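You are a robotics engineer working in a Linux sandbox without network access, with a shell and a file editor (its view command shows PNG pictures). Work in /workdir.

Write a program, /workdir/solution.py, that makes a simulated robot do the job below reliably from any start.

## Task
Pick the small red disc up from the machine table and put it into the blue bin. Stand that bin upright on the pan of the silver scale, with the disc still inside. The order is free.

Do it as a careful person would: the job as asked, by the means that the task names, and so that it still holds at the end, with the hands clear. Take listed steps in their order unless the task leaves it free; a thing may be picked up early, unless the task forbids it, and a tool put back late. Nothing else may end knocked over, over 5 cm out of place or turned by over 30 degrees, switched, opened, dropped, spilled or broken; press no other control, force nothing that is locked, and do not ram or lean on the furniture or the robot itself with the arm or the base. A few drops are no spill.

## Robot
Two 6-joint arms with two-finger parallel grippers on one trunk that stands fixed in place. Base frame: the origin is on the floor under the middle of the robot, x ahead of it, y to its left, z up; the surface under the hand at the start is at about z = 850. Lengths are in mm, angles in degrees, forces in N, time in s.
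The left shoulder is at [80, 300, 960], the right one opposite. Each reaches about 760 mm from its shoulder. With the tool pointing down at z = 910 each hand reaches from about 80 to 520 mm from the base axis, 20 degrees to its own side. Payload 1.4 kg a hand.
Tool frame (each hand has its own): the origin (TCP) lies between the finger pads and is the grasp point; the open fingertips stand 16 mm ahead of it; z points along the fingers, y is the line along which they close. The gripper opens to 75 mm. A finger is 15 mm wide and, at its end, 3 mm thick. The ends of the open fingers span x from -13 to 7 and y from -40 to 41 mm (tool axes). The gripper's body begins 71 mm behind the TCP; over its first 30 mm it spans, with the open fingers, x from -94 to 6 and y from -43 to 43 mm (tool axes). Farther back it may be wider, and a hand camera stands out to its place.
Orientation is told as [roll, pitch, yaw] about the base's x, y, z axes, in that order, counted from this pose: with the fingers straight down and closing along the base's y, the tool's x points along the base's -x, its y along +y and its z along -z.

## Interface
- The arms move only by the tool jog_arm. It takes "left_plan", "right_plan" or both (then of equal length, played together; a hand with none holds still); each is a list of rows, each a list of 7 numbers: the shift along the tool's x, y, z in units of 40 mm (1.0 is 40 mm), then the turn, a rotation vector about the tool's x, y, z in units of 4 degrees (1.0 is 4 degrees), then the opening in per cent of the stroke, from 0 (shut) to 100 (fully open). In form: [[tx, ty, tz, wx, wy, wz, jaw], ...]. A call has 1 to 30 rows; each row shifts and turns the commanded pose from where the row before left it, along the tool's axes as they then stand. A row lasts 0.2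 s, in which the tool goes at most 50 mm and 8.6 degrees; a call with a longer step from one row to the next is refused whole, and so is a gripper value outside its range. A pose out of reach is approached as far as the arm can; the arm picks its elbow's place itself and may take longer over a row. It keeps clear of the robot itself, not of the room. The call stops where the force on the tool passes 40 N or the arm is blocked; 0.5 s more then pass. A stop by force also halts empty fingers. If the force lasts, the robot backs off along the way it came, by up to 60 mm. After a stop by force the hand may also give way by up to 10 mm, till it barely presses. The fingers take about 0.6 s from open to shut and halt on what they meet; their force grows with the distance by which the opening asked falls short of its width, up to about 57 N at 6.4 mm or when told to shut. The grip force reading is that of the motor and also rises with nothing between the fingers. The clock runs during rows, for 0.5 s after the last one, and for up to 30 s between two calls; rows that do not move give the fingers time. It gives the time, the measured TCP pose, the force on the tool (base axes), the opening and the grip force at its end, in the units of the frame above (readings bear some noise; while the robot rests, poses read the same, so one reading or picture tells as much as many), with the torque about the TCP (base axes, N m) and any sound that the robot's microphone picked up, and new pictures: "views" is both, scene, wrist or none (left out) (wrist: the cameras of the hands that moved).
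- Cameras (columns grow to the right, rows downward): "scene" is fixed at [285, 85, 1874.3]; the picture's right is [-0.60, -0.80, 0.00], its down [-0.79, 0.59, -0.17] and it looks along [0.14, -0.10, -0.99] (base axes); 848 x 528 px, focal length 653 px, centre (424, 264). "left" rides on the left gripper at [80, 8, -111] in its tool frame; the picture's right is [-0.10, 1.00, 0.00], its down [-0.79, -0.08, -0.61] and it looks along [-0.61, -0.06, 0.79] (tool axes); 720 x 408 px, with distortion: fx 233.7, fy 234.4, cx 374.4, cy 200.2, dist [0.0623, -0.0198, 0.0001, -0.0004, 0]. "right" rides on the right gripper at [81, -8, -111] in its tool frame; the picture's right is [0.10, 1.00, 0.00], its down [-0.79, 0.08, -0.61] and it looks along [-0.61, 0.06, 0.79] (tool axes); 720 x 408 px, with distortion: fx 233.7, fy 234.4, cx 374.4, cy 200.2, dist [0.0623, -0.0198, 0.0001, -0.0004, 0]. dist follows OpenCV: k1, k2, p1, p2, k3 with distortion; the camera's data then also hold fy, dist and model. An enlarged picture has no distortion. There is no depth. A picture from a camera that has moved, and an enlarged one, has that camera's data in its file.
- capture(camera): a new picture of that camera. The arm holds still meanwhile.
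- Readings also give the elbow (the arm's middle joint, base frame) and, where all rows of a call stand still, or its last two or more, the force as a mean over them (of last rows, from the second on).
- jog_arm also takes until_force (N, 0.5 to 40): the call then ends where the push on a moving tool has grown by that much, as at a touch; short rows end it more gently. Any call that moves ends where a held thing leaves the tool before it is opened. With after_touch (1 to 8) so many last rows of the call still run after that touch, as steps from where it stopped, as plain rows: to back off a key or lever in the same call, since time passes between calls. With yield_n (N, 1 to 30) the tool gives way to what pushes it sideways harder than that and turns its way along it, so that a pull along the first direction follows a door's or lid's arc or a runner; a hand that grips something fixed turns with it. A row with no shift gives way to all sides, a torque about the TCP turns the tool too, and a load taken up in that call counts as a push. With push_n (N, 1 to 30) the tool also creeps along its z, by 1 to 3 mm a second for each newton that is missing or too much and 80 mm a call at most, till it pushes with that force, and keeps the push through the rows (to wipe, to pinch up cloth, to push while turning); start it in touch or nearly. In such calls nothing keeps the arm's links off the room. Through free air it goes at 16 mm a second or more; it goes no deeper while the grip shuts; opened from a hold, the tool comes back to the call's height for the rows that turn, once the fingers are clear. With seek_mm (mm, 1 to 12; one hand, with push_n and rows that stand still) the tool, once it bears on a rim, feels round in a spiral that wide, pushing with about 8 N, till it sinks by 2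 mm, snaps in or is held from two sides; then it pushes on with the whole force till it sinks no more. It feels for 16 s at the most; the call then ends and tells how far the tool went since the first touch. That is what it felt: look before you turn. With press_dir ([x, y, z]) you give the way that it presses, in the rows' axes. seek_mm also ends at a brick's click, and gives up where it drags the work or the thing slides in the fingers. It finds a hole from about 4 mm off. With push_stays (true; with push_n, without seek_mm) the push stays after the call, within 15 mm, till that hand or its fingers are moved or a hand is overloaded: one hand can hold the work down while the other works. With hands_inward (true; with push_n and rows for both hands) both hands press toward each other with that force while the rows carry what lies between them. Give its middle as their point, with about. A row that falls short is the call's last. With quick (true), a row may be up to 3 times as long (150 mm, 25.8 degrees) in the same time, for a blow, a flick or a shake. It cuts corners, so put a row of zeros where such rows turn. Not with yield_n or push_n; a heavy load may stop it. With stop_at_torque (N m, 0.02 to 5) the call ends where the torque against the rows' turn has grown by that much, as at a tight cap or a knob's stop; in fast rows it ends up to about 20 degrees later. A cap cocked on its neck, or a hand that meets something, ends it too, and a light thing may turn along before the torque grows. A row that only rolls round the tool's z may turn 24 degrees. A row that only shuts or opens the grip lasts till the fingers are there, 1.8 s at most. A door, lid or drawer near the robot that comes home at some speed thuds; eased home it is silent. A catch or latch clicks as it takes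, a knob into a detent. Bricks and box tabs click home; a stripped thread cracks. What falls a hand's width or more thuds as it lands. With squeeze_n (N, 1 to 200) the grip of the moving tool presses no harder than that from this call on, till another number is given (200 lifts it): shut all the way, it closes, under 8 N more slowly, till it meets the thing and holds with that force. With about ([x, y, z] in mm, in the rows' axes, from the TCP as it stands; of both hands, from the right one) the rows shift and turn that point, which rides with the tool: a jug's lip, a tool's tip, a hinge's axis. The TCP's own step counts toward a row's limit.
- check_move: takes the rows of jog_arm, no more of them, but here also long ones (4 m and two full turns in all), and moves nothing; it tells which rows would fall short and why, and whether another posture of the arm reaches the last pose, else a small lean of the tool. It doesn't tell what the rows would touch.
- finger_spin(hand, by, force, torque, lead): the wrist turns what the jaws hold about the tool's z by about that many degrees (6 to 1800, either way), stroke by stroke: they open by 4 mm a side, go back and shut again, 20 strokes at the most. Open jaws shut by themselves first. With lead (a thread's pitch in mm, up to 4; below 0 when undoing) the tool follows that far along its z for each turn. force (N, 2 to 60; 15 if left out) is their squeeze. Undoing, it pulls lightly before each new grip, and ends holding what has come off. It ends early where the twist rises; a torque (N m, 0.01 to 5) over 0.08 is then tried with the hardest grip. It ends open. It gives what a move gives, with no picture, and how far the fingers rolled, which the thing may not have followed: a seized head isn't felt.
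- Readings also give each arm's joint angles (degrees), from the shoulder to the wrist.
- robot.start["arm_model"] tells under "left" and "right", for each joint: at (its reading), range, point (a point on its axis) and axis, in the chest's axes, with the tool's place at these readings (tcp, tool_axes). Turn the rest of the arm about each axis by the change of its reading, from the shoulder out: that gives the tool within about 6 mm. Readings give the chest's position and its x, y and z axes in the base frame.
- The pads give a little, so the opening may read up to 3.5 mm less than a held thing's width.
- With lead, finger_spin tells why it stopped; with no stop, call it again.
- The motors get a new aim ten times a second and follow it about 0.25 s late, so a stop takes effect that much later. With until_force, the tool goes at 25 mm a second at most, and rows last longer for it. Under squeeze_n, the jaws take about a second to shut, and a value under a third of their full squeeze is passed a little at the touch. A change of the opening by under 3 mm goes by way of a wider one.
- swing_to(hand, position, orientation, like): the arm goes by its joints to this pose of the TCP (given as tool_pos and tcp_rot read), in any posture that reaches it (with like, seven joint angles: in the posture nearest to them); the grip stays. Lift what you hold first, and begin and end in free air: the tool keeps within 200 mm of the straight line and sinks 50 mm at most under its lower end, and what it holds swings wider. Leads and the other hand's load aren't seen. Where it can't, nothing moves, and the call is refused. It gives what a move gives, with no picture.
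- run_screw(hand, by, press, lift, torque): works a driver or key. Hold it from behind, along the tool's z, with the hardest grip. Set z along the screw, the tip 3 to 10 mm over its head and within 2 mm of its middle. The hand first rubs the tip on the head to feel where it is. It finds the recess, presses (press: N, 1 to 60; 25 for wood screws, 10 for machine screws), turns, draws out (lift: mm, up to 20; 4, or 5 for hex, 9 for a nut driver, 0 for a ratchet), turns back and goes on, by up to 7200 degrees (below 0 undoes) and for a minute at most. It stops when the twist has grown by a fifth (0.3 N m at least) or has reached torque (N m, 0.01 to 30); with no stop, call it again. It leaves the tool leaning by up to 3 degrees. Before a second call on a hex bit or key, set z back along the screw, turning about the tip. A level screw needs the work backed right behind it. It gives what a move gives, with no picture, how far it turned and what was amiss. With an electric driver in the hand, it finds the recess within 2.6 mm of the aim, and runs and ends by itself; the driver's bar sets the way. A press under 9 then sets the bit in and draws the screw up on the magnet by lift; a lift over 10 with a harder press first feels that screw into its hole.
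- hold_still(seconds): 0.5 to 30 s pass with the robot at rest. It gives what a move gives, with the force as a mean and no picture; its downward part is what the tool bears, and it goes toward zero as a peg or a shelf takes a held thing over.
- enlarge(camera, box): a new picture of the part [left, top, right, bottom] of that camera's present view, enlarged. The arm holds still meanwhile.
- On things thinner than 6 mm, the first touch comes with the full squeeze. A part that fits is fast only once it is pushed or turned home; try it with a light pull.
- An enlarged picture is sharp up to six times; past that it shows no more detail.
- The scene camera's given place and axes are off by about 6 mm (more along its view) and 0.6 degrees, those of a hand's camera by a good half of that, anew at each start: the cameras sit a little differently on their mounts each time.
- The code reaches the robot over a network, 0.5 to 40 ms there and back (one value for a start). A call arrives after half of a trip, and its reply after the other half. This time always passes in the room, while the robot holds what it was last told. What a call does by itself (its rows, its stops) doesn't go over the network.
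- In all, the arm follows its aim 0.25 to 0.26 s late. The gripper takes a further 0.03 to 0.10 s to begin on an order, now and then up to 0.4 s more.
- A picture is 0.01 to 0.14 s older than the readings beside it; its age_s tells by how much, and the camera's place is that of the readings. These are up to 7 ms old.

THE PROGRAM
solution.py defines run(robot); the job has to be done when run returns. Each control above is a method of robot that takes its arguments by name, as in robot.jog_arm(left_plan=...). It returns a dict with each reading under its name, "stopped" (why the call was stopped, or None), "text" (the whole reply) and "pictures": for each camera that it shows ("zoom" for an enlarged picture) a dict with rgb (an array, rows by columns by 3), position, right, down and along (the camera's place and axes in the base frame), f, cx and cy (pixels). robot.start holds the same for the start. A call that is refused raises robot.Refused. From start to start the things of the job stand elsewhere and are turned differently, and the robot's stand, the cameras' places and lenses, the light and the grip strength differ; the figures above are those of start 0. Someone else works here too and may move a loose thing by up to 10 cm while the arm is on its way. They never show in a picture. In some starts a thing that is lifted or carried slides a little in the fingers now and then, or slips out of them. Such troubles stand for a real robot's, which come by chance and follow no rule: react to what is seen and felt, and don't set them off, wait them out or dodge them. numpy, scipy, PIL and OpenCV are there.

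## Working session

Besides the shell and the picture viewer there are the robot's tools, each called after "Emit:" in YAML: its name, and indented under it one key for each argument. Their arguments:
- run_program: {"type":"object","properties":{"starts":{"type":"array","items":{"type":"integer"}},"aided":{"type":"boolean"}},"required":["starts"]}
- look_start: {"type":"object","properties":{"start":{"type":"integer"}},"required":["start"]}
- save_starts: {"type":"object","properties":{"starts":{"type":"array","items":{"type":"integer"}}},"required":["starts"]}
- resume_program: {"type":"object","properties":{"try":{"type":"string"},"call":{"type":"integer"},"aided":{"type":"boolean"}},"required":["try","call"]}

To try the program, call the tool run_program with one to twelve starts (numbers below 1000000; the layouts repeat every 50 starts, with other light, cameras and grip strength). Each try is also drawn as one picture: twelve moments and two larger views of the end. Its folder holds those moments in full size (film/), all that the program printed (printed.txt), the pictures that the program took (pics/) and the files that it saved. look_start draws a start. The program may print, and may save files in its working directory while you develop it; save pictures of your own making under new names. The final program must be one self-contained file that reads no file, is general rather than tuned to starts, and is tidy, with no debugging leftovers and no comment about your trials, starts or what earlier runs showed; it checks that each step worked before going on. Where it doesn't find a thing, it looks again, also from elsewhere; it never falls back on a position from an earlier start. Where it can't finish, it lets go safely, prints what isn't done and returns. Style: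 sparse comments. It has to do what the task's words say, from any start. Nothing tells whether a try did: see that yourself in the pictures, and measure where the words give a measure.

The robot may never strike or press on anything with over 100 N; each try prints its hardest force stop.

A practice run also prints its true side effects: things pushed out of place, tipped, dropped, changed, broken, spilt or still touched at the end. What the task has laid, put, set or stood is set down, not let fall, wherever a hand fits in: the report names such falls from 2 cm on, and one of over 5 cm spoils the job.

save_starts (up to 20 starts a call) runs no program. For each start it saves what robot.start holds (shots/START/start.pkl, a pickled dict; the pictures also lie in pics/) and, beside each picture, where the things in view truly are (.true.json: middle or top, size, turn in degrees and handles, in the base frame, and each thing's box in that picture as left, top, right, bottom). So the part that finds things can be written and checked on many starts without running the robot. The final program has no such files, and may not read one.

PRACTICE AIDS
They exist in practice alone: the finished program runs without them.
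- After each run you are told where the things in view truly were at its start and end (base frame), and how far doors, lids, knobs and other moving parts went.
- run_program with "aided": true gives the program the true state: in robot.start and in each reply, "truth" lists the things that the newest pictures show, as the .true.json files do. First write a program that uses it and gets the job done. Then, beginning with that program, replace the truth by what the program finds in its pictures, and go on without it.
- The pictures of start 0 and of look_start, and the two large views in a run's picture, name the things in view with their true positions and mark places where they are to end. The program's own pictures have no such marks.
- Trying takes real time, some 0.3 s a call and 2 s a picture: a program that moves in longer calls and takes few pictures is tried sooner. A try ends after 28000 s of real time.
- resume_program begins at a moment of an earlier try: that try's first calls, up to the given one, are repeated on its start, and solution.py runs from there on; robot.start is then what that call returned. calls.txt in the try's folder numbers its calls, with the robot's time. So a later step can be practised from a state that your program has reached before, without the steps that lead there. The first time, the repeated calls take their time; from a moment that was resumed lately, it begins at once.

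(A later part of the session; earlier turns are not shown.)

```bash
cd /workdir; cat src/e_job.py
```

```text
# ---------------------------------------------------------------- the steps

def still_there(before, seen, name, slack=14):
    if seen is None or np.linalg.norm((seen - before)[:3, 3]) > slack:
        raise Retry(f"the {name} is no longer where it was")
    return seen


def check_way_down(scene, hand, layout):
    """Makes sure that the bin has not been moved toward the disc, under the hand."""
    areas = (stray_blue(scene.overview(), layout.bin, 12, layout.disc),
             stray_blue(hand.overview(), hand.expect(layout.bin), 22, hand.expect(layout.disc)))
    log('   STRAY', np.array(areas), 'gap %.0f' % gap_to(layout.bin, layout.disc[:3, 3]))
    if max(areas) > 250:
        raise Retry("the bin is no longer where it was")


def land_beside(hand, disc, grip):
    """Sets the open fingertips on the table on either side of the disc."""
    yaw, tilt = attitude(grip)[3:5]
    allowed = 0.35 * np.ptp(pad_zone(tilt)), 7.0
    drift = np.zeros(3)
    for highest in (3.5, 4.5, 6, 8):
        hand.settle(shifted(disc @ pose(z=10) @ grip, -drift), (3, 3, 6))
        hand.calibrate()
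        disc = shifted(disc, (still_there(disc, hand.find_disc(disc, 20), "disc") - disc)[:3, 3])
        hand.trim(shifted(disc @ pose(z=10) @ grip, -drift), (2, 2, 7))
        hand.touch_down((disc @ grip)[2, 3])
        seen = still_there(disc, hand.find_disc(disc, 20), "disc")[:3, 3]
        between = (hand.pose - disc @ grip + disc)[:3, 3] - [0, 0, 1]
        sight = seen - hand.lens()
        miss = between - hand.lens() - sight * (between - hand.lens())[2] / sight[2]
        log('   MISS', (miss @ pose(yaw=yaw)[:3, :3])[:2], 'z %.1f' % (between[2] - seen[2]), 'tilt %.0f' % tilt)
        if between[2] - seen[2] < highest and (abs(miss @ pose(yaw=yaw)[:3, :2]) < allowed).all():
            return
        drift += 0.6 * miss
        hand.move(disc @ pose(z=30) @ grip, speed=70)
    raise Retry("the fingertips did not come down beside the disc")


def pick_disc(scene, hand, layout, grip, level):
    hand.jaw = PICK_OPENING
    disc = hand.expect(layout.disc)
    hand.travel(disc @ grip @ pose(z=-80), level)
    hand.calibrate()
    disc = still_there(disc, hand.find_disc(disc, 60), "disc", 60)
    hand.learn(layout.disc, disc, "disc")
    if hand.reach(layout.disc @ grip) < 0:
        raise Retry("the disc is out of reach this way")
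    check_way_down(scene, hand, layout)
    hand.move(leaned(hand.name, disc @ grip @ pose(z=-36), 3), speed=80)
    hand.calibrate()
    check_way_down(scene, hand, layout)
    land_beside(hand, still_there(disc, hand.find_disc(disc, 25), "disc", 20), grip)
    hand.grip(0)
    if not 35.5 < hand.opening < 43:
        hand.grip(PICK_OPENING)
        raise Retry("the fingers missed the disc")
    hand.nudge([0, 0, 30])


def put_disc_in(hand, layout, release, level):
    """Lowers the held disc to the floor of the bin, watching the walls on the way."""
    def station(height):
        return leaned(hand.name, bin_pose @ pose(z=height) @ release, 2)

    bin_pose = hand.expect(layout.bin)
    hand.travel(bin_pose @ release, level)
    bin_pose = still_there(bin_pose, hand.find_bin(bin_pose, 28), "bin", 60)
    hand.learn(layout.bin, bin_pose, "bin")
    if hand.reach(layout.bin @ release) < -3:
        raise Retry("the bin's floor is out of reach this way")
    for height in (BIN_RIM, 40, 18):
        hand.settle(station(height), (2.5, 2.5, 8))
        bin_pose = still_there(bin_pose, hand.find_bin(bin_pose, 10), "bin")
    miss = hand.settle(station(0), (3, 3, 2.5))
    log('   RELEASE miss %.1f' % miss, (np.linalg.inv(bin_pose) @ hand.pose - release)[:3, 3])
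    if miss > 10:
        raise Retry("the hand does not get down into the bin")
    hand.grip(RELEASE_OPENING)
    layout.disc = layout.bin @ pose(z=BIN_FLOOR)
    hand.move(station(45), station(BIN_RIM + 10), speed=70)


def find_bin_again(scene, hand, layout, level):
    """Looks for the bin with the hand out of the way, yet over the table."""
    for place in sorted([layout.disc, layout.scale, *layout.others], key=lambda T: -T[1, 3] * HANDS[hand.name]):
        hand.travel(tool(*place[:3, 3], heading(hand.name, place), 15), level)
        seen = scene.search_bin(scene.overview(), layout.scale)
        if seen is not None:
            return seen
    return None


def move_disc(scene, layout, choice, level):
    """Takes the disc to the bin, also to one that has been moved meanwhile; failing that, lays it down again."""
    hand, release = choice.hand, choice.goal
    pick_disc(scene, hand, layout, choice.grip, level)
    for _ in range(3):
        try:
            return put_disc_in(hand, layout, release, level)
        except Retry as trouble:
            if not hand.holds():
                raise
            print(f"Looking again: {trouble}.")
            log('RETRY with disc', trouble)
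        seen = find_bin_again(scene, hand, layout, level)
        if seen is None:
            break
        layout.bin = seen
        way_in = plan_release(hand, layout.bin)
        if not np.isfinite(way_in.cost):
            break
        release = way_in.grip
    spot = hand.expect(plan_put_back(hand, layout, choice.grip))
    hand.travel(spot, level)
    hand.move(shifted(spot, [0, 0, 20]), speed=80, lean=True)
    hand.touch_down(spot[2, 3])
    hand.grip(PICK_OPENING)
    raise Retry(f"the {hand.name} hand can't bring the disc into the bin")


def take_bin(hand, layout, choice, level):
    """Pinches a wall of the bin; returns the bin's pose in the hand."""
    hand.jaw = WALL_OPENING
    bin_pose = hand.expect(layout.bin)
    hand.travel(bin_pose @ choice.grip @ pose(z=-70), level)
    hand.calibrate()
    bin_pose = still_there(bin_pose, hand.find_bin(bin_pose, 28), "bin", 60)
    hand.learn(layout.bin, bin_pose, "bin")
    if min(hand.reach(place @ choice.grip) for place in (layout.bin, choice.goal)) < -3:
        raise Retry("the bin is out of reach this way")
    for back in (45, 0):
        hand.settle(bin_pose @ choice.grip @ pose(z=-back), (4, 4, 8))
        hand.calibrate()
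        bin_pose = still_there(bin_pose, hand.find_bin(bin_pose, 12), "bin", 20)
    miss = hand.trim(bin_pose @ choice.grip, 3)
    log('   TAKE miss %.1f' % miss, (np.linalg.inv(bin_pose) @ hand.pose - choice.grip)[:3, 3])
    if miss > 8:
        raise Retry("the fingers did not get round the bin's wall")
    hand.grip(0)
    if hand.opening > 16:
        hand.grip(WALL_OPENING)
        raise Retry("the fingers missed the bin's wall")
    return np.linalg.inv(hand.pose) @ bin_pose


def carry_way(start, goal, scale):
    """Places of the carried bin, in short legs that stay clear of the machine."""
    def forward(place):
        depth = apply(np.linalg.inv(scale) @ place, BIN_OUTLINE)[:, 0].max()
        return shifted(place, scale[:3, 0] * min(FREE_DEPTH - 8 - depth, 0))

    corners = [start, goal] if apart(start, goal) < 80 else [start, forward(start), forward(goal), goal]
    way = [np.append(start[:2, 3], yaw_of(start))]
    for corner in corners[1:]:
        step = np.append(corner[:2, 3] - way[-1][:2], wrap(yaw_of(corner) - way[-1][2]))
        legs = int(np.ceil(np.linalg.norm(step * [1, 1, 1.5]) / 75))
        way += list(way[-1] + np.outer(np.arange(1, legs + 1) / max(legs, 1), step))
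    return [pose(x, y, TABLE_Z + CARRY_HEIGHT, yaw) for x, y, yaw in way]


class Carry:
    """The bin in a hand; the hand's camera follows how it hangs in the fingers."""

    def __init__(self, hand, held):
        self.hand, self.held, self.passed = hand, held, []

    def tool_pose(self, place):
        return leaned(self.hand.name, self.hand.expect(place) @ np.linalg.inv(self.held), 1, 8)

    def watch(self):
        tcp = self.hand.pose
        hinge = np.cross([0, 0, 1], tcp[:3, 1]) * np.sign(self.held[1, 3])
        sagged = [shifted(turned(tcp, angle * hinge), [0, 0, -8]) @ self.held for angle in (10, 20, 32)]
        seen = self.hand.find_bin(tcp @ self.held, 20, sagged)
        if seen is None:
            seen = self.hand.find_bin(tcp @ self.held, 45, sagged)
        if seen is None:
            raise Retry("the bin has slipped")
        log('   HELD change', (np.linalg.inv(tcp @ self.held) @ seen)[:3, 3], turn_between(tcp @ self.held, seen))
        self.held = np.linalg.inv(tcp) @ seen

    def to(self, place):
        """Brings the bin to the place, and levels it there if it has slid."""
        self.passed.append(place)
        for _ in range(3):
            goal = self.tool_pose(place)
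            self.hand.settle(goal, (8, 8, 6), speed=90)
            self.watch()
            if np.linalg.norm(turn_between(goal, self.tool_pose(place))) < 6:
                break

    def lined_up(self, scene, goal):
        """The goal, corrected by where the scene camera shows the carried bin."""
        hand, here = self.hand, self.passed[-1]
        expected = shifted(here, (hand.pose @ self.held - hand.expect(here))[:3, 3])
        seen = scene.find_bin(expected, 20)
        if seen is None:
            return goal
        better = shifted(goal, (expected - onto_level(scene.plain_view(), seen, expected[2, 3]))[:3, 3])
        log('   LINEUP', (better - goal)[:3, 3], 'z %.1f' % (seen - expected)[2, 3])
        return better if apart(better, goal) < 25 and hand.reach(better @ np.linalg.inv(self.held)) > 4 else goal

    def back(self):
        self.hand.move(*[self.tool_pose(place) for place in self.passed[::-1]], speed=90)

    def set_down(self, place):
        self.hand.settle(self.tool_pose(shifted(place, [0, 0, 18])), (3, 3, 7))
        self.hand.touch_down(self.tool_pose(place)[2, 3])
        log('   SET', (self.hand.pose - self.tool_pose(place))[:3, 3])
        self.hand.grip(WALL_OPENING)


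def move_bin(scene, layout, choice, level):
    hand = choice.hand
    carry = Carry(hand, take_bin(hand, layout, choice, level))
    try:
        for place in carry_way(layout.bin, choice.goal, layout.scale):
            carry.to(place)
        scale = find_scale(scene.overview(), layout.scale)
        if scale is not None and apart(scale, layout.scale) > 12:
            raise Retry("the scale is no longer where it was")
        carry.set_down(carry.lined_up(scene, choice.goal))
    except Retry:
        if hand.holds():
            carry.back()
            carry.set_down(layout.bin)
        raise
    finally:
        hand.let_go(WALL_OPENING)
        hand.move(leaned(hand.name, hand.command @ pose(z=-60), 2, 10), speed=70)


# ---------------------------------------------------------------- the job

class Job:
    def __init__(self, robot):
        self.scene = Camera(robot, "scene")
        self.hands = [Hand(robot, name) for name in HANDS]
        self.layout = Layout()

    def level(self):
        """The height over which a hand clears the bin."""
        return (PAN_Z if self.layout.bin is None else self.layout.bin[2, 3]) + BIN_RIM + 30

    def park(self):
        for hand in self.hands:
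            hand.let_go(RELEASE_OPENING)
            hand.park(self.level())

    def cameras(self):
        """The scene camera first; then it and a hand's camera, with that hand at other places."""
        yield self.scene
        for hand in self.hands:
            for lookout in hand.lookouts():
                hand.travel(lookout, self.level())
                yield from (self.scene, hand)
            hand.park(self.level())

    def survey(self):
        self.park()
        last, found = self.layout, Layout()
        for camera in self.cameras():
            view = camera.overview()
            if found.scale is None:
                found.scale, found.others = find_scale(view, last.scale), dark_discs(view)
            if found.scale is None:
                continue
            seen = found.bin if camera is self.scene and found.bin is not None else camera.search_bin(view, found.scale)
            if seen is None:
                continue
            found.bin = seen if found.bin is None else found.bin
            disc = camera.search_disc(view, seen, found.scale)
            if disc is not None:
                found.disc = pose(*(found.bin @ np.linalg.inv(seen) @ disc)[:2, 3], disc[2, 3])
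                break
        self.park()
        if found.bin is not None and found.disc is None and last.disc is not None and last.disc_in_bin():
            found.disc = found.bin @ pose(z=BIN_FLOOR)  # it lies nowhere else, so a wall of the bin hides it
        for name, thing in (("scale", found.scale), ("upright bin", found.bin), ("red disc", found.disc)):
            if thing is None:
                raise GiveUp(f"no {name} is to be seen")
        log('SURVEY bin', found.bin[:3, 3], '%.1f %.1f' % (yaw_of(found.bin), tilt_of(found.bin)), 'disc', found.disc[:3, 3], [o[:2, 3] for o in found.others], 'off pan %.1f' % apart(found.bin, found.scale))
        self.layout = found

    def step(self):
        layout = self.layout
        move, choice = plan_next(self.hands, layout)
        if not np.isfinite(choice.cost):
            raise GiveUp(f"no hand has a way to move the {move}")
        if move == "bin" and choice.goal[2, 3] == layout.bin[2, 3] == PAN_Z and layout.disc_in_bin():
            if apart(choice.goal, layout.scale) > apart(layout.bin, layout.scale) - 5 and tilt_of(layout.bin) < 6:
                raise GiveUp("no hand reaches nearer to the middle of the pan")
        log('STEP', move, choice.hand.name, '%.1f' % choice.cost, attitude((layout.bin if move == 'bin' else layout.disc) @ choice.grip))
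        try:
            (move_disc if move == "disc" else move_bin)(self.scene, layout, choice, self.level())
        except Retry:
            choice.hand.failures.append(choice.hand.command)
            raise

    def run(self):
        for steps_left in range(MOST_STEPS, -1, -1):
            try:
                self.survey()
                if self.layout.disc_in_bin() and self.layout.bin_on_pan():
                    return
                if steps_left:
                    self.step()
            except Retry as trouble:
                print(f"Looking again: {trouble}.")
                log('RETRY', trouble)
        raise GiveUp("too many steps have failed")

    def open_items(self):
        known = self.layout.bin is not None
        items = {"the disc is not in the bin": known and self.layout.disc_in_bin(),
                 "the bin is not in the middle of the pan": known and self.layout.bin_on_pan()}
        return [item for item, done in items.items() if not done]


def run(robot):
    job = Job(robot)
    try:
        job.run()
        print("Done: the bin stands on the pan of the scale with the disc inside.")
    except GiveUp as reason:
        for _ in range(3):
            with suppress(Retry):
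                job.park()
        print(f"Not done, as {reason}. When last seen: {'; '.join(job.open_items())}.")
```

```bash
cd /workdir; cat src/a_geom.py src/b_plan.py
```

```text
"""Puts the red disc into the blue bin and stands the bin on the pan of the scale.

The scene camera gives the layout, a hand's camera gives the last centimetres,
and the next step is always chosen from a fresh look at the table.
Poses are 4x4 matrices; lengths are in mm and angles in degrees.
"""
import copy
import itertools
from contextlib import suppress
from dataclasses import dataclass, replace

import cv2
import numpy as np
from scipy.ndimage import map_coordinates
from scipy.optimize import least_squares, minimize
from scipy.spatial.transform import Rotation

HANDS = {"left": 1, "right": -1}
TABLE_Z = 850.0
PAN_Z = TABLE_Z + 18
STROKE = 75.0
MOST_STEPS = 16
DISC_RADIUS = 20.0
BIN_RIM, BIN_FLOOR = 76.0, 3.0
FINGERS_DOWN = np.diag([-1.0, 1.0, -1.0, 1.0])


class Retry(Exception):
    """A step did not work; the table has to be looked at anew."""


class GiveUp(Exception):
    """The job can't be finished."""


# ---------------------------------------------------------------- geometry

def pose(x=0, y=0, z=0, yaw=0, pitch=0, roll=0):
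    values = np.stack(np.broadcast_arrays(x, y, z, roll, pitch, yaw), -1).astype(float)
    flat = values.reshape(-1, 6)
    out = np.tile(np.eye(4), (len(flat), 1, 1))
    out[:, :3, :3] = Rotation.from_euler("xyz", flat[:, 3:], degrees=True).as_matrix()
    out[:, :3, 3] = flat[:, :3]
    return out.reshape(values.shape[:-1] + (4, 4))


def tool(x=0, y=0, z=0, yaw=0, tilt=0, roll=0):
    """A tool pose; tilt swings the fingers from straight down toward the heading yaw."""
    return pose(x, y, z, yaw, -np.asarray(tilt), roll) @ FINGERS_DOWN


def apply(T, points):
    return np.asarray(points, float) @ np.swapaxes(T[..., :3, :3], -1, -2) + T[..., None, :3, 3]


def shifted(T, by):
    by = np.asarray(by, float)
    step = np.zeros(by.shape[:-1] + (4, 4))
    step[..., :3, 3] = by
    return T + step


def turned(T, rotvec):
    """T turned about its own origin by a rotation vector in base axes."""
    out = T.copy()
    out[..., :3, :3] = Rotation.from_rotvec(rotvec, degrees=True).as_matrix() @ T[..., :3, :3]
    return out


def turn_between(A, B):
    return Rotation.from_matrix(B[:3, :3] @ A[:3, :3].T).as_rotvec(degrees=True)


def yaw_of(T):
    return np.degrees(np.arctan2(T[..., 1, 0], T[..., 0, 0]))


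def tilt_of(T):
    return np.degrees(np.arccos(np.clip(T[..., 2, 2], -1, 1)))


def apart(A, B):
    return np.linalg.norm(A[..., :2, 3] - B[..., :2, 3], axis=-1)


def wrap(angle, period=360):
    return (angle + period / 2) % period - period / 2


def grid(*axes):
    return np.array(list(itertools.product(*axes)), float).T


def prism(x0, x1, profile):
    return np.array([(x, y, z) for x in (x0, x1) for y, z in profile], float)


def ring(radius, z, count=48):
    a = np.linspace(0, 2 * np.pi, count, endpoint=False)
    return np.stack([radius * np.cos(a), radius * np.sin(a), np.full(count, float(z))], 1)


def chain(corners, spacing=9.0):
    corners = np.asarray(corners, float)
    return np.vstack([np.linspace(a, b, int(np.linalg.norm(b - a) / spacing) + 1, endpoint=False)
                      for a, b in zip(corners, np.roll(corners, -1, 0))])


def box_distance(points, low, high):
    q = np.maximum(np.asarray(low) - points, points - np.asarray(high))
    return np.linalg.norm(np.maximum(q, 0), axis=-1) + np.minimum(q.max(-1), 0)


# ---------------------------------------------------------------- shapes
# The bin's origin is under its middle, with the low front toward -y.
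# The scale's origin is in the middle of the pan, with the display toward -x.

def bin_pieces():
    wall = prism(43, 45.2, [(59, 0), (62.4, 75.5), (-50.4, 75.5), (-64.4, 42), (-64.7, 6.5), (-48, 0)])
    rim = prism(43, 52, [(66.5, 75.5), (66.5, 65.7), (-53.4, 65.7), (-50.4, 75.7)])
    ledge = np.vstack([prism(43, 52, [(-51.4, 75), (-44.6, 68)]), prism(43, 47, [(-67, 40), (-62.4, 40.5)])])
    back = prism(-45, 45, [(59, 0), (62.4, 75.5), (57.5, 75.5), (57.5, 0)])
    back_rim = prism(-52, 52, [(66.5, 75.8), (66.5, 65.7), (57.5, 65.7), (57.5, 75.8)])
    tub = prism(-45, 45, [(58, 0), (58, 37), (-64.7, 37), (-64.7, 6.5), (-48, 0)])
    label = prism(-41, 41, [(-67.7, 5.4), (-66.8, 40), (-60, 40), (-60, 5.4)])
    foot = prism(-49.6, 49.6, [(-45.5, 0), (-45.5, 1), (57, 1), (57, 0)])
    return [piece * [side, 1, 1] for piece in (wall, rim, ledge) for side in (1, -1)] + [back, back_rim, tub, label, foot]


BIN = bin_pieces()
BIN_BOX = (-52.5, -66.5, 0), (52.5, 66.5, BIN_RIM)
BIN_OUTLINE = chain([(-52.5, -66.5, 0), (52.5, -66.5, 0), (52.5, 66.5, 0), (-52.5, 66.5, 0)], 15)
DISC = [np.vstack([ring(20, 0.4), ring(20, 4.0), ring(19.2, 5.0)])]
SCALE_BOX = (-128, -85, -18), (92, 85, 0)
TARE_BUTTON = (-104, -55, 0)


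def hand_points(opening):
    """Points along the edges of the fingers, the gripper's body and its camera."""
    profile = chain([(7, 16), (-6, 16), (-43, -29), (-63, -44), (-94, -52), (-94, -64), (7, -64)])
    thickness = np.interp(profile[:, 1], [-48, -5, 16], [26, 8, 3])
    fingers = [np.stack([profile[:, 0], side * (opening / 2 + t), profile[:, 1]], 1)
               for side in (1, -1) for t in (0 * thickness, thickness)]
    body = chain([(8, -43, -68), (8, 43, -68), (-94, 43, -68), (-94, -43, -68)], 15)
    camera = grid((72, 102), (-20, 20), (-104, -134)).T
    stalk = np.linspace((0, 0, -116), (72, 0, -116), 5)
    return np.vstack(fingers + [body, camera, stalk])


def bin_distance(points):
    x, y, z = np.moveaxis(points, -1, 0)
    walls = np.minimum(43 - abs(x), 57.5 - y)
    tub = np.minimum(y + 62, (z - BIN_FLOOR) * 0.9 + (y + 39) * 0.45)
    cavity = np.minimum(walls, np.maximum(tub, z - 42))
    return np.maximum(box_distance(points, *BIN_BOX), cavity)


def disc_distance(points):
    radial = np.linalg.norm(points[..., :2], axis=-1) - DISC_RADIUS
    return np.maximum(radial, points[..., 2] - 5)


def scale_distance(points):
    return box_distance(points, *SCALE_BOX)


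def clearance(poses, points, distance, where):
    return distance(apply(np.linalg.inv(where) @ poses, points)).min(-1)


def gap_to(bins, point):
    return box_distance(apply(np.linalg.inv(bins), [point])[..., 0, :], *BIN_BOX)


def on_scale(scale, points):
    return scale_distance(apply(np.linalg.inv(scale), points) * [1, 1, 0]) <= 0


# ---------------------------------------------------------------- reach

def shoulder(hand):
    return np.array([60.0, 300.0 * HANDS[hand], 960.0])


def heading(hand, T):
    x, y, _ = T[:3, 3] - shoulder(hand)
    return np.degrees(np.arctan2(y, x))


def reach(hand, T):
    """How far a pose stays inside the arm's limits, in mm; a degree of a joint counts as 2 mm."""
    upper, fore, wrist, palm, offset = 264.0, 252.2, 73.9, 166.4, 44.0
    x, z = T[..., :3, 0], T[..., :3, 2]
    joint = T[..., :3, 3] - palm * z - offset * x - shoulder(hand)
    out = joint * [1, 1, 0]
    radius = np.linalg.norm(out, axis=-1)
    out = out / radius[..., None]
    up = np.array([0.0, 0.0, 1.0])
    pitch = np.arctan2((z * out).sum(-1), -z[..., 2])
    sideways = np.arcsin(np.clip((z * np.cross(up, out)).sum(-1), -1, 1))
    r, h = radius - 20 - wrist * np.sin(pitch), joint[..., 2] + wrist * np.cos(pitch)
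    span = np.hypot(r, h)
    elbow = np.arccos(np.clip((span ** 2 - upper ** 2 - fore ** 2) / (2 * upper * fore), -1, 1))
    lift = np.arctan2(r, h) - np.arctan2(fore * np.sin(elbow), upper + fore * np.cos(elbow))
    bend = np.degrees(np.pi - pitch - lift - elbow) - 13.75
    rest = -(out * np.cos(pitch)[..., None] + up * np.sin(pitch)[..., None])
    roll = np.degrees(np.arccos(np.clip((x * rest).sum(-1), -1, 1)))
    angles = np.minimum.reduce([88 - abs(bend), 118 - roll, 80 - np.degrees(abs(sideways)), 150 - np.degrees(elbow)])
    return np.minimum(upper + fore - span, 2 * angles)


def leaned(hand, T, margin=12.0, most=60):
    """The pose with the fingers swung outward just enough to be within reach."""
    out = (T[:3, 3] - shoulder(hand)) * [1, 1, 0]
    axis = np.cross(out, [0, 0, 1]) / np.linalg.norm(out)
    options = turned(np.tile(T, (most + 1, 1, 1)), np.arange(most + 1)[:, None] * axis)
    return options[np.argmax(np.minimum(reach(hand, options), margin))]


# ---------------------------------------------------------------- planning
# Every choice is the cheapest of many candidates; an impossible one costs infinity.

PICK_OPENING, RELEASE_OPENING, WALL_OPENING = 68.0, 48.0, 56.0
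RELEASE_HEIGHT = 5.0
CARRY_HEIGHT = 42.0
FREE_DEPTH = 50.0  # the machine begins this far behind the middle of the pan
EXTRA_STEP_COST, DEAD_END_COST = 4.0, 60.0


@dataclass
class Layout:
    bin: np.ndarray = None
    scale: np.ndarray = None
    disc: np.ndarray = None
    others: tuple = ()

    def disc_in_bin(self):
        x, y, _ = apply(np.linalg.inv(self.bin), [self.disc[:3, 3]])[0]
        return abs(x) < 45 and -64 < y < 59

    def bin_on_pan(self, slack=22):
        return apart(self.bin, self.scale) < slack and tilt_of(self.bin) < 6


@dataclass
class Choice:
    cost: float = np.inf
    hand: "Hand" = None
    grip: np.ndarray = None
    goal: np.ndarray = None


def cheapest(choices):
    return min(choices, key=lambda choice: choice.cost, default=Choice())


def shortfall(value, least, wanted):
    """0 at the wanted value or over it, 1 at the least, infinite below that."""
    return np.where(value < least, np.inf, np.clip((wanted - value) / (wanted - least), 0, 1) ** 2)


def reach_cost(hand, T):
    return 4 * shortfall(hand.reach(T), 6, 35)


def failure_cost(hand, T):
    """Makes an attitude of the hand dearer for each time that it has failed."""
    return sum(0.7 * ((T[..., :3, :3] * failed[:3, :3]).sum((-2, -1)) > 2.9) for failed in hand.failures)


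def pad_zone(tilt):
    """From where to where the fingertips can pinch the disc's rim, counted ahead of their lowest corner."""
    slope = np.tan(np.radians(tilt))
    return 1 - 4 * slope, 1 + np.minimum(13, 4 / slope)


def tips_at(x, y, z, yaw, tilt, roll=0):
    """Tool poses that pinch the disc at x, y with the fingertips' lowest corner at height z."""
    T = tool(0, 0, 0, yaw, tilt, roll)
    corners = apply(T, grid((7, -6), (-23, 23), (16,)).T)
    ahead = np.mean(pad_zone(tilt), 0)
    pinch = apply(T, [(7, 0, 16)])[..., 0, :] + pose(yaw=yaw)[..., :3, 0] * ahead[..., None]
    return shifted(T, np.stack(np.broadcast_arrays(x - pinch[..., 0], y - pinch[..., 1], z - corners[..., 2].min(-1)), -1))


def room_cost(T, points, layout):
    """The cost of coming close to the table with the camera, or to another thing with any part."""
    cost = shortfall(apply(T, points[points[:, 0] > 60])[..., 2].min(-1) - layout.disc[2, 3], 14, 35)
    near = [(bin_distance, layout.bin, 9, 30)] + [(disc_distance, other, 5, 18) for other in layout.others]
    if layout.disc[2, 3] < PAN_Z:
        near.append((scale_distance, layout.scale, 6, 20))
    for distance, where, least, wanted in near:
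        cost = cost + 2 * shortfall(clearance(T, points, distance, where), least, wanted)
    return cost


def plan_pick(hand, layout):
    """How this hand best takes the disc; the grip is given in base axes from the disc's foot."""
    yaw, tilt = grid(range(-170, 171, 10), range(10, 46, 5))
    grips = tips_at(0, 0, 0, yaw, tilt)
    T = shifted(grips, layout.disc[:3, 3])
    cost = reach_cost(hand, T) + ((tilt - 14) / 16) ** 2 + (wrap(yaw - heading(hand.name, layout.disc)) / 90) ** 2
    line_of_sight = np.linspace((80, 0, -111), (7, 0, 16), 16)
    cost += 2 * shortfall(clearance(T, line_of_sight, bin_distance, layout.bin), 10, 26) + failure_cost(hand, T)
    within = np.isfinite(cost)
    points = hand_points(PICK_OPENING)
    cost[within] += np.max([room_cost(T[within] @ pose(z=-back), points, layout) for back in (0, 30, 60, 90)], 0)
    return Choice(cost.min(), hand, grips[cost.argmin()])


def release_poses():
    """For each attitude of the hand, the roomiest place to put the disc down in the bin."""
    points = hand_points(RELEASE_OPENING)
    x, y = grid(np.arange(-14, 15, 2), np.arange(-16, 31, 7.5))
    poses, costs = [], []
    for yaw, tilt, roll in grid((0, 180), (15, 20, 25, 30), range(-24, 25, 8)).T:
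        T = tips_at(x, y, BIN_FLOOR + RELEASE_HEIGHT, yaw, tilt, roll)
        room = bin_distance(apply(T, points[points[:, 2] < -5])).min(-1)
        best = np.argmax(np.minimum(room, 23 - abs(x)) - 0.01 * abs(y - 5))
        poses.append(T[best])
        costs.append(3 * shortfall(room[best], 5, 11) + (roll / 24) ** 2)
    return np.array(poses), np.array(costs)


RELEASES, RELEASE_COSTS = release_poses()


def release_costs(hand, bins):
    T = bins[..., None, :, :] @ RELEASES
    return RELEASE_COSTS + reach_cost(hand, T) + shortfall(hand.reach(shifted(T, [0, 0, 40])), 0, 20)


def plan_release(hand, bin_pose):
    cost = release_costs(hand, bin_pose) + failure_cost(hand, bin_pose @ RELEASES)
    return Choice(cost.min(), hand, RELEASES[cost.argmin()])


def plan_disc(hands, layout):
    """Picking the disc and putting it into the bin; the goal is the release in the bin's frame."""
    choices = []
    for hand in hands:
        release = plan_release(hand, layout.bin)
        if np.isfinite(release.cost):
            pick = plan_pick(hand, layout)
            choices.append(Choice(pick.cost + release.cost, hand, pick.grip, release.grip))
    return cheapest(choices)


def wall_grips():
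    """The ways to pinch a side wall or the back wall of the bin, in the bin's frame."""
    wall, along, way, tilt = grid((-1, 0, 1), (-44, -32, -16, 0, 16, 32), (0, 180), range(10, 76, 5))
    side = wall != 0
    depth = np.interp(tilt, (35, 65), (26, 8))
    T = tool(np.where(side, 47.5 * wall, along * 0.5), np.where(side, along, 62), BIN_RIM - depth, way + 90 * side, tilt)
    points = hand_points(WALL_OPENING)
    room = np.min([bin_distance(apply(T @ pose(z=-back), points)).min(-1) for back in (0, 25, 50)], 0)
    cost = shortfall(room, 8, 16) + ((tilt - 22) / 28) ** 2 + 1.5 * (along / 36) ** 2 + 0.5 * ~side
    return T[np.isfinite(cost)], cost[np.isfinite(cost)]


WALL_GRIPS, WALL_GRIP_COSTS = wall_grips()


def holding_costs(hand, bins):
    """For each pose of the bin and each grip, the cost of holding it there and at carrying height."""
    T = bins[..., None, :, :] @ WALL_GRIPS
    lifted = shifted(T, np.multiply.outer(TABLE_Z + CARRY_HEIGHT - bins[..., None, 2, 3], [0, 0, 1]))
    camera = apply(T, [(102, 0, -104), (102, 0, -134)])[..., 2].min(-1) - TABLE_Z
    return (reach_cost(hand, T) + shortfall(hand.reach(lifted), 2, 20) + shortfall(camera, 12, 35)
            + shortfall(hand.reach(T @ pose(z=-50)), 4, 20))


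def plan_carries(hands, starts, goals, goal_costs):
    """For each start, the best way to carry the bin from there to one of the goals."""
    best = [Choice() for _ in starts]
    for hand in hands:
        taking = holding_costs(hand, starts) + WALL_GRIP_COSTS + failure_cost(hand, starts[:, None] @ WALL_GRIPS)
        leaving = holding_costs(hand, goals) + goal_costs[:, None]
        for i, start in enumerate(starts):
            cost = taking[i] + leaving + (wrap(yaw_of(goals) - yaw_of(start))[:, None] / 110) ** 2
            if cost.size and cost.min() < best[i].cost:
                goal, grip = np.unravel_index(cost.argmin(), cost.shape)
                best[i] = Choice(cost.min(), hand, WALL_GRIPS[grip], goals[goal])
    return best


def pan_places(scale):
    """Poses of the bin on the pan; those in its middle and square to it cost least."""
    nearer, side, yaw = grid((0, 8, 16, 26, 38), (0, 1), range(0, 360, 15))
    way = np.array([shoulder(name) for name in HANDS])[side.astype(int)] - scale[:3, 3]
    way = way * [1, 1, 0] / np.linalg.norm(way[:, :2], axis=1, keepdims=True)
    places = shifted(scale @ pose(yaw=yaw), way * nearer[:, None])
    button = shortfall(gap_to(places, apply(scale, [TARE_BUTTON])[0]), 12, 30)
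    return places, (nearer / 8) ** 2 + (wrap(yaw, 90) / 30) ** 2 + 2 * button


def off_table_cost(layout, outlines):
    """The cost of lying outside the stretch of table that the things stand on, or close to the machine."""
    to_scale = np.linalg.inv(layout.scale)
    taken = np.vstack([apply(to_scale @ layout.bin, BIN_OUTLINE), apply(to_scale @ layout.disc, DISC[0]), SCALE_BOX])[:, :2]
    outlines = apply(to_scale, outlines)[..., :2]
    inside = np.minimum(outlines - taken.min(0), taken.max(0) - outlines).min((1, 2))
    return shortfall(inside, -20, 5) + shortfall(FREE_DEPTH - outlines[..., 0].max(1), 0, 20)


def table_places(layout):
    """Free poses of the bin on the table near where it stands."""
    dx, dy, yaw = grid(range(-140, 141, 35), range(-140, 141, 35), range(0, 360, 15))
    places = pose(*layout.bin[:2, 3], TABLE_Z, yaw_of(layout.scale)) @ pose(dx, dy, 0, yaw)
    cost = off_table_cost(layout, apply(places, BIN_OUTLINE)) + np.hypot(dx, dy) / 150
    cost += 2 * shortfall(clearance(places, BIN_OUTLINE, scale_distance, layout.scale), 15, 35)
    for thing in [*layout.others] + [layout.disc] * (not layout.disc_in_bin()):
        cost += 2 * shortfall(gap_to(places, thing[:3, 3]), 40, 70)
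    return places[np.isfinite(cost)], cost[np.isfinite(cost)]


def plan_put_back(hand, layout, grip):
    """The pose of the hand that lays the disc down on a free spot near where it came from."""
    dx, dy = grid(range(-140, 141, 20), range(-140, 141, 20))
    spots = shifted(layout.disc, np.stack([dx, dy, 0 * dx], 1))
    costs = [off_table_cost(layout, apply(spots, DISC[0])), reach_cost(hand, spots @ grip)]
    costs += [room_cost(shifted(spots @ grip, [0, 0, up]), hand_points(PICK_OPENING), layout) for up in (0, 40)]
    return spots[np.argmin(np.minimum(costs, DEAD_END_COST).sum(0) + np.hypot(dx, dy) / 100)] @ grip


def plan_room_for_disc(hands, layout, places, costs):
    """The best of the places for the bin, with the cost of then putting the disc into it."""
    bare = replace(layout, bin=pose(z=-1000))
    hoped = np.min([plan_pick(hand, bare).cost + release_costs(hand, places).min(-1) for hand in hands], 0)
    for _ in range(25):
        staged = plan_carries(hands, layout.bin[None], places, costs + hoped)[0]
        if not np.isfinite(staged.cost):
            break
        same = (places == staged.goal).all((1, 2))
        exact = plan_disc(hands, replace(layout, bin=staged.goal)).cost
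        if exact <= hoped[same].min() + 0.3:
            return staged
        hoped[same] = exact
    return Choice()


def plan_next(hands, layout):
    """The next step, as "disc" or "bin" and how; the bin is set down on the way where that makes the rest easier."""
    pans, pan_costs = pan_places(layout.scale)
    direct = plan_carries(hands, layout.bin[None], pans, pan_costs)[0]
    if layout.disc_in_bin():
        step, total = ("bin", direct), direct.cost
    else:
        step = "disc", plan_disc(hands, layout)
        total = step[1].cost + (0 if layout.bin_on_pan() else min(direct.cost, DEAD_END_COST))
    if total < 2 * EXTRA_STEP_COST:
        return step

    places, costs = table_places(layout)
    costs += [choice.cost for choice in plan_carries(hands, places, pans, pan_costs)]
    if layout.disc_in_bin():
        staged = plan_carries(hands, layout.bin[None], places, costs)[0]
    else:
        costs = np.r_[np.minimum(costs, DEAD_END_COST), pan_costs - EXTRA_STEP_COST / 2]
        staged = plan_room_for_disc(hands, layout, np.vstack([places, pans]), costs)
    log("   direct %.1f staged %.1f" % (total, staged.cost))
    return ("bin", staged) if staged.cost + EXTRA_STEP_COST < total else step
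```

```bash
cd /workdir; cat src/c_vision.py dev/dbg.py dev/shim.py dev/ed.py dev/brief.py dev/show.py
```

```text
# ---------------------------------------------------------------- vision

class View:
    """An undistorted picture with its camera."""

    def __init__(self, picture, offset=0.0):
        self.rgb = np.asarray(picture["rgb"])
        self.origin = np.asarray(picture["position"], float) + offset
        self.axes = np.array([picture["right"], picture["down"], picture["along"]], float)
        self.f = float(picture["f"])
        self.centre = np.array([picture["cx"], picture["cy"]]) - 0.5

    def moved(self, motion):
        view = copy.copy(self)
        view.origin, view.axes = apply(motion, [self.origin])[0], self.axes @ motion[:3, :3].T
        return view

    def project(self, points):
        p = (np.asarray(points, float) - self.origin) @ self.axes.T
        return self.centre + self.f * p[..., :2] / np.maximum(p[..., 2:], 1.0)

    def on_level(self, pixel, z):
        ray = np.insert((np.asarray(pixel) - self.centre) / self.f, 2, 1.0, axis=-1) @ self.axes
        return self.origin + ray * (z - self.origin[2]) / ray[..., 2:]

    def mm_per_pixel(self, point):
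        return np.maximum((point - self.origin) @ self.axes[2], 1.0) / self.f

    def sample(self, points):
        pixels = self.project(points).astype(np.float32)
        return cv2.remap(self.rgb, pixels[..., 0], pixels[..., 1], cv2.INTER_LINEAR, borderMode=cv2.BORDER_REPLICATE)

    def from_above(self, frame, half_size, step):
        """The xy plane of a frame, with rows along x and columns along y."""
        x, y = np.meshgrid(*[np.arange(-h, h + step / 2, step) for h in half_size], indexing="ij")
        return self.sample(apply(frame, np.stack([x, y, 0 * x], -1)))


RED, BLUE = 0, 2


def purity(rgb, channel):
    smooth = cv2.GaussianBlur(rgb.astype(np.float32), (0, 0), 0.8)
    return (smooth[..., channel] - np.delete(smooth, channel, -1).max(-1)) / (smooth[..., channel] + 6)


def colour_mask(rgb, channel):
    mask = purity(rgb, channel) > 0.42
    if channel == RED:
        red, green, blue = np.moveaxis(rgb.astype(float), -1, 0)
        mask &= green - blue < 0.3 * (red - blue)
    return cv2.morphologyEx(mask.astype(np.uint8), cv2.MORPH_CLOSE, np.ones((3, 3), np.uint8))


def blobs(view, channel, z):
    """Patches of a colour as (area in mm2, middle on the level z), the largest first."""
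    _, _, stats, middles = cv2.connectedComponentsWithStats(colour_mask(view.rgb, channel))
    found = []
    for pixels, middle in zip(stats[1:, cv2.CC_STAT_AREA], middles[1:]):
        point = view.on_level(middle, z)
        if pixels >= 10 and 200 < point[0] < 950 and abs(point[1]) < 750:
            found.append((pixels * view.mm_per_pixel(point) ** 2, point))
    return sorted(found, key=lambda blob: -blob[0])


def colour_edge(view, channel):
    """Sub-pixel points on the sharp outer border of a colour."""
    level, mask = purity(view.rgb, channel), colour_mask(view.rgb, channel)
    contours = cv2.findContours(mask, cv2.RETR_EXTERNAL, cv2.CHAIN_APPROX_NONE)[0]
    largest = max(map(cv2.contourArea, contours), default=0)
    steps = np.arange(-4, 4.1, 0.5)
    edges = [np.zeros((0, 2))]
    for contour in contours:
        if cv2.contourArea(contour) < max(200, 0.04 * largest):
            continue
        points = contour[:, 0].astype(float)
        normals = (np.roll(points, -4, 0) - np.roll(points, 4, 0))[:, ::-1] * [-1, 1]
        normals /= np.linalg.norm(normals, axis=1, keepdims=True) + 1e-9
        across = points[:, None] + normals[:, None] * steps[:, None]
        profile = map_coordinates(level, [across[..., 1], across[..., 0]], order=1, mode="nearest")
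        inner, outer = profile[:, :3].mean(1, keepdims=True), profile[:, -3:].mean(1, keepdims=True)
        outer = np.maximum(outer, -0.1)
        offset = np.clip((profile - outer) / np.maximum(inner - outer, 1e-3), 0, 1).sum(1, keepdims=True) * 0.5 - 4.25
        inside = ((points > 4) & (points < np.array(mask.shape[::-1]) - 5)).all(1)
        edges.append((points + normals * offset)[inside & (inner - outer > 0.25)[:, 0]])
    return np.vstack(edges)


def convex_part(edge, within):
    """The points that lie near the convex hull of them all."""
    if len(edge) < 3:
        return edge
    hull = cv2.convexHull(edge.astype(np.float32))
    return edge[np.array([cv2.pointPolygonTest(hull, point, True) for point in edge.tolist()]) < within]


def outline_distance(view, pieces, T, pixels):
    """Signed distance in pixels from the outline of a union of convex pieces."""
    distance = np.full(len(pixels), np.inf)
    for piece in pieces:
        corners = view.project(apply(T, piece))
        hull = corners[cv2.convexHull(corners.astype(np.float32), returnPoints=False)[:, 0]]
        normals = (np.roll(hull, -1, 0) - hull)[:, ::-1] * [1, -1]
        normals /= np.linalg.norm(normals, axis=1, keepdims=True) + 1e-9
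        distance = np.minimum(distance, (pixels @ normals.T - (hull * normals).sum(1)).max(1))
    return distance


@dataclass
class Fit:
    pose: np.ndarray
    match: float = 0.0
    length: float = 0.0


def fit_outline(view, pieces, edge, guess, spread, scales=(8, 2, 0.6)):
    """Moves a shape till its outline lies on the edge; spread is the doubt in the guess (xy, z, tilt, yaw)."""
    if len(edge) < 40:
        return Fit(guess)
    size = view.mm_per_pixel(guess[:3, 3])
    sample = edge[np.linspace(0, len(edge) - 1, 200).astype(int)]
    doubt = np.repeat(spread, (2, 1, 2, 1))

    def moved(x):
        return turned(shifted(guess, x[:3]), x[3:])

    def residuals(x, scale):
        miss = outline_distance(view, pieces, moved(x), sample) * size / scale
        return np.r_[np.sign(miss) * np.sqrt(np.log1p(miss ** 2)), x / doubt]

    x = np.zeros(6)
    for scale in scales:
        x = least_squares(residuals, x, args=(scale,), ftol=1e-3, xtol=1e-4, max_nfev=25).x
    miss = outline_distance(view, pieces, moved(x), sample) * size
    match = np.mean(np.exp(-0.5 * (miss / 0.8) ** 2))
    return Fit(moved(x), match, match * len(edge) * size)


def onto_level(view, T, z):
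    """The pose slid along the line of sight to the height z."""
    return shifted(T, view.on_level(view.project(T[:3, 3]), z) - T[:3, 3])


def stray_blue(view, bin_pose, slack, spot):
    """The area of blue, in mm2, that shows around the spot and can't be the bin at this pose."""
    pixels = np.argwhere(colour_mask(view.rgb, BLUE))[::4, ::-1]
    sights = np.array([view.on_level(pixels, bin_pose[2, 3] + height) for height in np.linspace(0, BIN_RIM, 16)])
    stray = box_distance(apply(np.linalg.inv(bin_pose), sights), *BIN_BOX).min(0) > slack
    stray &= np.linalg.norm(sights[0] - spot[:3, 3], axis=1) < 200
    return 4 * np.sum(view.mm_per_pixel(sights[0][stray]) ** 2)


def dark_discs(view):
    """Dark round things of the red disc's size on the table."""
    step, frame, half = 2.0, pose(550, 0, TABLE_Z + 4), np.array([300, 560])
    top = view.from_above(frame, half, step).max(-1).astype(np.float32)
    inner = cv2.dilate(top, cv2.getStructuringElement(cv2.MORPH_ELLIPSE, (15, 15)))
    around = np.sort([np.roll(top, np.round(p[:2] / step).astype(int), (0, 1)) for p in ring(27, 0, 16)], 0)[4]
    middles = cv2.connectedComponentsWithStats((inner < 0.65 * around).astype(np.uint8))[3][1:, ::-1] * step - half
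    return [shifted(frame, [*middle, -4]) for middle in middles if (abs(middle) < half - 30).all()]


def scale_marks():
    """Points with normals on the scale's outline, its display and its button."""
    def rounded(middle, half, radius, spacing):
        a = np.radians(np.arange(0, 360, 15) + 7.5)
        arc = np.stack([np.cos(a), np.sin(a)], 1)
        points = chain(middle + np.sign(arc) * (np.array(half) - radius) + radius * arc, spacing)
        normals = (np.roll(points, -1, 0) - np.roll(points, 1, 0))[:, ::-1] * [1, -1]
        return points, normals / np.linalg.norm(normals, axis=1, keepdims=True)

    return rounded((-18, 0), (109.3, 84.3), 18, 4), rounded((-104, 0), (12, 30), 1, 4), rounded(TARE_BUTTON[:2], (9, 9), 9, 4)


SCALE_OUTLINE, SCALE_DISPLAY, SCALE_BUTTON = scale_marks()
PAN_POINTS = grid(range(-75, 60, 12), range(-66, 67, 12)).T


class EdgeMap:
    """The edges on the level of the pan around a point, as directions of doubled angle."""

    def __init__(self, view, middle, half_size, step, blur):
        self.step, self.corner = step, np.asarray(middle[:2]) - half_size
        top = view.from_above(pose(middle[0], middle[1], PAN_Z), half_size, step)
        dx, dy = np.gradient(cv2.GaussianBlur(np.log(top.astype(np.float32).mean(-1) + 15), (0, 0), 0.6))
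        weight = 1 / (dx ** 2 + dy ** 2 + 0.025 ** 2)
        self.field = [cv2.GaussianBlur(part * weight, (0, 0), blur) for part in (dx ** 2 - dy ** 2, 2 * dx * dy)]
        bare = 1 - cv2.dilate(colour_mask(top, BLUE), np.ones((7, 7), np.uint8))
        self.clutter = cv2.GaussianBlur(((dx ** 2 + dy ** 2) * weight * bare) ** 2, (0, 0), 6 / step)

    def at(self, image, points):
        return map_coordinates(image, np.moveaxis((points - self.corner) / self.step, -1, 0), order=1, mode="nearest")

    def support(self, marks, x, y, yaw):
        turn = pose(yaw=yaw)[:2, :2]
        points, (nx, ny) = marks[0] @ turn.T + [x, y], turn @ marks[1].T
        return np.mean(self.at(self.field[0], points) * (nx ** 2 - ny ** 2) + self.at(self.field[1], points) * 2 * nx * ny)

    def score(self, place):
        clutter = self.at(self.clutter, PAN_POINTS @ pose(yaw=place[2])[:2, :2].T + place[:2]).mean()
        return sum(weight * self.support(marks, *place)
                   for weight, marks in ((0.6, SCALE_OUTLINE), (0.2, SCALE_DISPLAY), (0.2, SCALE_BUTTON))) - clutter

    def refine(self, place, size):
        simplex = np.vstack([place, place + np.diag([size, size, size / 2])])
        best = minimize(lambda p: -self.score(p), place, method="Nelder-Mead",
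                        options={"initial_simplex": simplex, "xatol": 0.2, "fatol": 1e-3})
        return -best.fun, best.x


def scale_guesses(view):
    """Scores and places (x, y, yaw) where the picture may show the scale, the likeliest first."""
    edges = EdgeMap(view, (600, 0), (400, 660), 2.0, 1.2)
    middle, reach_px = np.array([-18.0, 0.0]), 72
    clutter = cv2.blur(edges.clutter, (55, 55))[reach_px:-reach_px, reach_px:-reach_px]
    peaks = []
    for yaw in range(0, 180, 4):
        turn = pose(yaw=yaw)[:2, :2]
        cells = tuple(np.round((SCALE_OUTLINE[0] - middle) @ turn.T / edges.step).astype(int).T + reach_px)
        nx, ny = turn @ SCALE_OUTLINE[1].T
        response = -0.7 * clutter
        for field, weights in zip(edges.field, (nx ** 2 - ny ** 2, 2 * nx * ny)):
            kernel = np.zeros((2 * reach_px + 1,) * 2, np.float32)
            np.add.at(kernel, cells, weights / len(weights))
            response = response + cv2.matchTemplate(field, kernel, cv2.TM_CCORR)
        for cell in np.argwhere((response == cv2.dilate(response, np.ones((9, 9), np.uint8))) & (response > 0.1)):
            peaks.append((response[tuple(cell)], edges.corner + (cell + reach_px) * edges.step, yaw))
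    places = [np.append(centre - pose(yaw=yaw + flip)[:2, :2] @ middle, yaw + flip)
              for _, centre, yaw in sorted(peaks, key=lambda peak: -peak[0])[:40] for flip in (0, 180)]
    places = sorted(places, key=lambda place: -edges.score(place))[:6]
    return sorted((edges.refine(place, 3) for place in places), key=lambda fit: -fit[0])


def find_scale(view, last=None):
    """The scale's pose, or None; where it was last seen, less of it needs to show."""
    fits = [fit for fit in scale_guesses(view)[:1] if fit[0] > 0.28]
    if last is not None:
        fit = EdgeMap(view, last[:3, 3], (190, 190), 2.0, 1.2).refine(np.append(last[:2, 3], yaw_of(last)), 2)
        fits += [fit] * bool(fit[0] > 0.15)
    log('scale', [('%.2f' % score, place) for score, place in fits])
    if not fits:
        return None
    x, y, yaw = max(fits, key=lambda fit: fit[0])[1]
    return pose(x, y, PAN_Z, yaw)


def fingertips(view, tcp, opening):
    """Where the two fingertips show on the plane of the fingers' straight edge, or None."""
    step, tips = 0.2, []
    for side in (-1, 1):
        y, z = np.meshgrid(side * (opening / 2 + 1) + np.arange(-20, 20, step), np.arange(-18, 28, step))
        rgb = view.sample(apply(tcp, np.stack([np.full_like(y, 7), y, z], -1))).astype(float)
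        patch = rgb.max(-1) + 2 * np.maximum(np.ptp(rgb, axis=-1) - 15, 0)
        dark, light = np.percentile(patch[:40], 15), np.percentile(patch[130:], 30)
        log(BLUENESS.append(round(float(colour_mask(rgb, BLUE)[60:].mean()), 2)))
        _, labels = cv2.connectedComponents((patch < (dark + light) / 2).astype(np.uint8))
        top = labels[0][labels[0] > 0]
        if light < 1.6 * dark or not len(top):
            return None
        finger = labels == np.bincount(top).argmax()
        widths = finger.sum(1) * step
        end = np.flatnonzero(widths > 1.2).max()
        if not (90 < end < len(widths) - 10 and widths[end - 8] < 6 and 4 < widths[end - 50] < 13):
            return None
        tips.append((7, y[end - 8][finger[end - 8]].mean(), z[end, 0]))
    return np.array(tips)

np.set_printoptions(suppress=True,precision=1,linewidth=200,floatmode='fixed')
STD={'stopped','text','time_s','pictures','truth','chest position','chest axes'}|{h+'_'+k for h in HANDS for k in('tool_pos','tcp_rot','force','moment','opening','grasp_force','joint angles','elbow')}
BLUENESS=[]
def log(*a):
    if a==(None,): return
    with open('log.txt','a') as f: print(*a,file=f)
def true_layout(truth):
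    d={x['name']:x for x in truth}
    P=lambda n:pose(*d[n]['centre'][:2],d[n]['foot_top_z'][0],d[n]['yaw'] if n=='blue bin' else 0)
    p=d['parts scale pan']
    return Layout(P('blue bin'),pose(*p['top'],p['yaw']+90),P('red disc'),[P('black disc')] if 'black disc' in d else [])
def lean_of(T): return Rotation.from_matrix(T[:3, :3] @ pose(yaw=-yaw_of(T))[:3, :3]).as_rotvec(degrees=True)[:2]
def keep(view,edge,fit,kind='bin'):
    import pickle
    with open('fits.pkl','ab') as f: pickle.dump((view.origin,view.axes,view.f,view.centre,edge[::3].astype(np.float32),fit.pose,fit.match,kind),f)

_run=run
def run(robot):
    for n in ('scene','left','right'):
        if n not in robot.start.get('pictures',{}):
            r=robot.capture(camera=n); robot.start.setdefault('pictures',{})[n]=r['pictures'][n]
    _run(robot)
def sub(path, old, new):
    s=open(path).read()
    assert s.count(old)==1, (path, old[:60], s.count(old))
    open(path,'w').write(s.replace(old,new))
def between(path, a, b, new):
    s=open(path).read(); assert s.count(a)==1,(path,a,s.count(a)); i=s.index(a); j=s.index(b,i) if b else len(s)
    open(path,'w').write(s[:i]+new+s[j:])
A,B,C,D,E=['src/'+n+'.py' for n in ('a_geom','b_plan','c_vision','d_hand','e_job')]
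import sys,re,glob,numpy as np
num=lambda s:[float(x) for x in re.findall(r'-?\d+\.?\d*',s)]
for r in sorted(sum((glob.glob('runs/'+a+'*') for a in sys.argv[1:]),[])):
    try: L=open(r+'/log.txt').read().split('\n')
    except FileNotFoundError: continue
    out=[]; bm=[]; dm=[]; last=None; F=0; sm=[]; lens=0; sc=[]
    for l in L:
        if l.startswith('bin '): bm.append(num(l)[6])
        elif l.startswith('disc ') and 'scene' not in l: dm.append(num(l)[6])
        elif l.startswith('lens'): lens+=1
        elif l.startswith('search'): sm.append(max(num(x)[1] for x in re.findall(r"'([^']*)'",l)))
        elif l.startswith('SURVEY'):
            n=num(l); cur=np.array([n[0:2],n[5:7]])
            if last is not None and out and out[-1].startswith('R:'): out[-1]+='(bin %.0f disc %.0f)'%tuple(np.linalg.norm(cur-last,axis=1))
            last=cur; off=n[-1]
        elif l.startswith('STEP'): out.append(' '.join(l.split()[1:4]))
        elif l.startswith('RETRY'): out.append('R:'+l[6:50].replace(' is no longer where it was',' moved'))
        elif 'offset' in l: n=num(l); out.append('o%.0f/%.0f'%(np.linalg.norm(n[:3]),np.linalg.norm(n[3:])))
        elif 'HELD' in l:
            n=num(l)
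            if np.linalg.norm(n[:3])>6 or np.linalg.norm(n[3:])>5: out.append('H%.0f/%.0f'%(np.linalg.norm(n[:3]),np.linalg.norm(n[3:])))
        elif 'MISS' in l: out.append('m(%.0f %.0f z%.0f)'%tuple(num(l)[:3]))
        elif 'SWING' in l or 'out of reach' in l: out.append('SWING' if 'SWING' in l else 'OOR')
        if ' F [' in l: F=max(F,np.linalg.norm(num(l.split(' F [')[1])[:3]))
    print(r[5:],'|',' '.join(out),'| off %.0f bin>=%.2f disc>=%.2f search>=%.2f F%.0f lens%d'%(off,min(bm,default=0),min(dm,default=0),min(sm,default=0),F,lens))
"""show.py out run cols width kind from to: overlays of fits"""
import sys
a=sys.argv[1:]; sys.argv=sys.argv[:1]
exec(open('dev/bad.py').read())
fs=[]
F=[f for f in fits(a[1]) if (f[7] if len(f)>7 else 'bin')==a[4]]
for i,fit in list(enumerate(F))[int(a[5]):int(a[6])]:
    n,v=picture(a[1],fit); o=f'/tmp/{i}_{n}_{fit[6]:.2f}.png'; overlay(v,fit[5],fit[4],o,DISC if a[4]=='disc' else BIN); fs.append(o)
subprocess.run(['python','dev/mp.py',a[0],a[2],a[3]]+fs)
```

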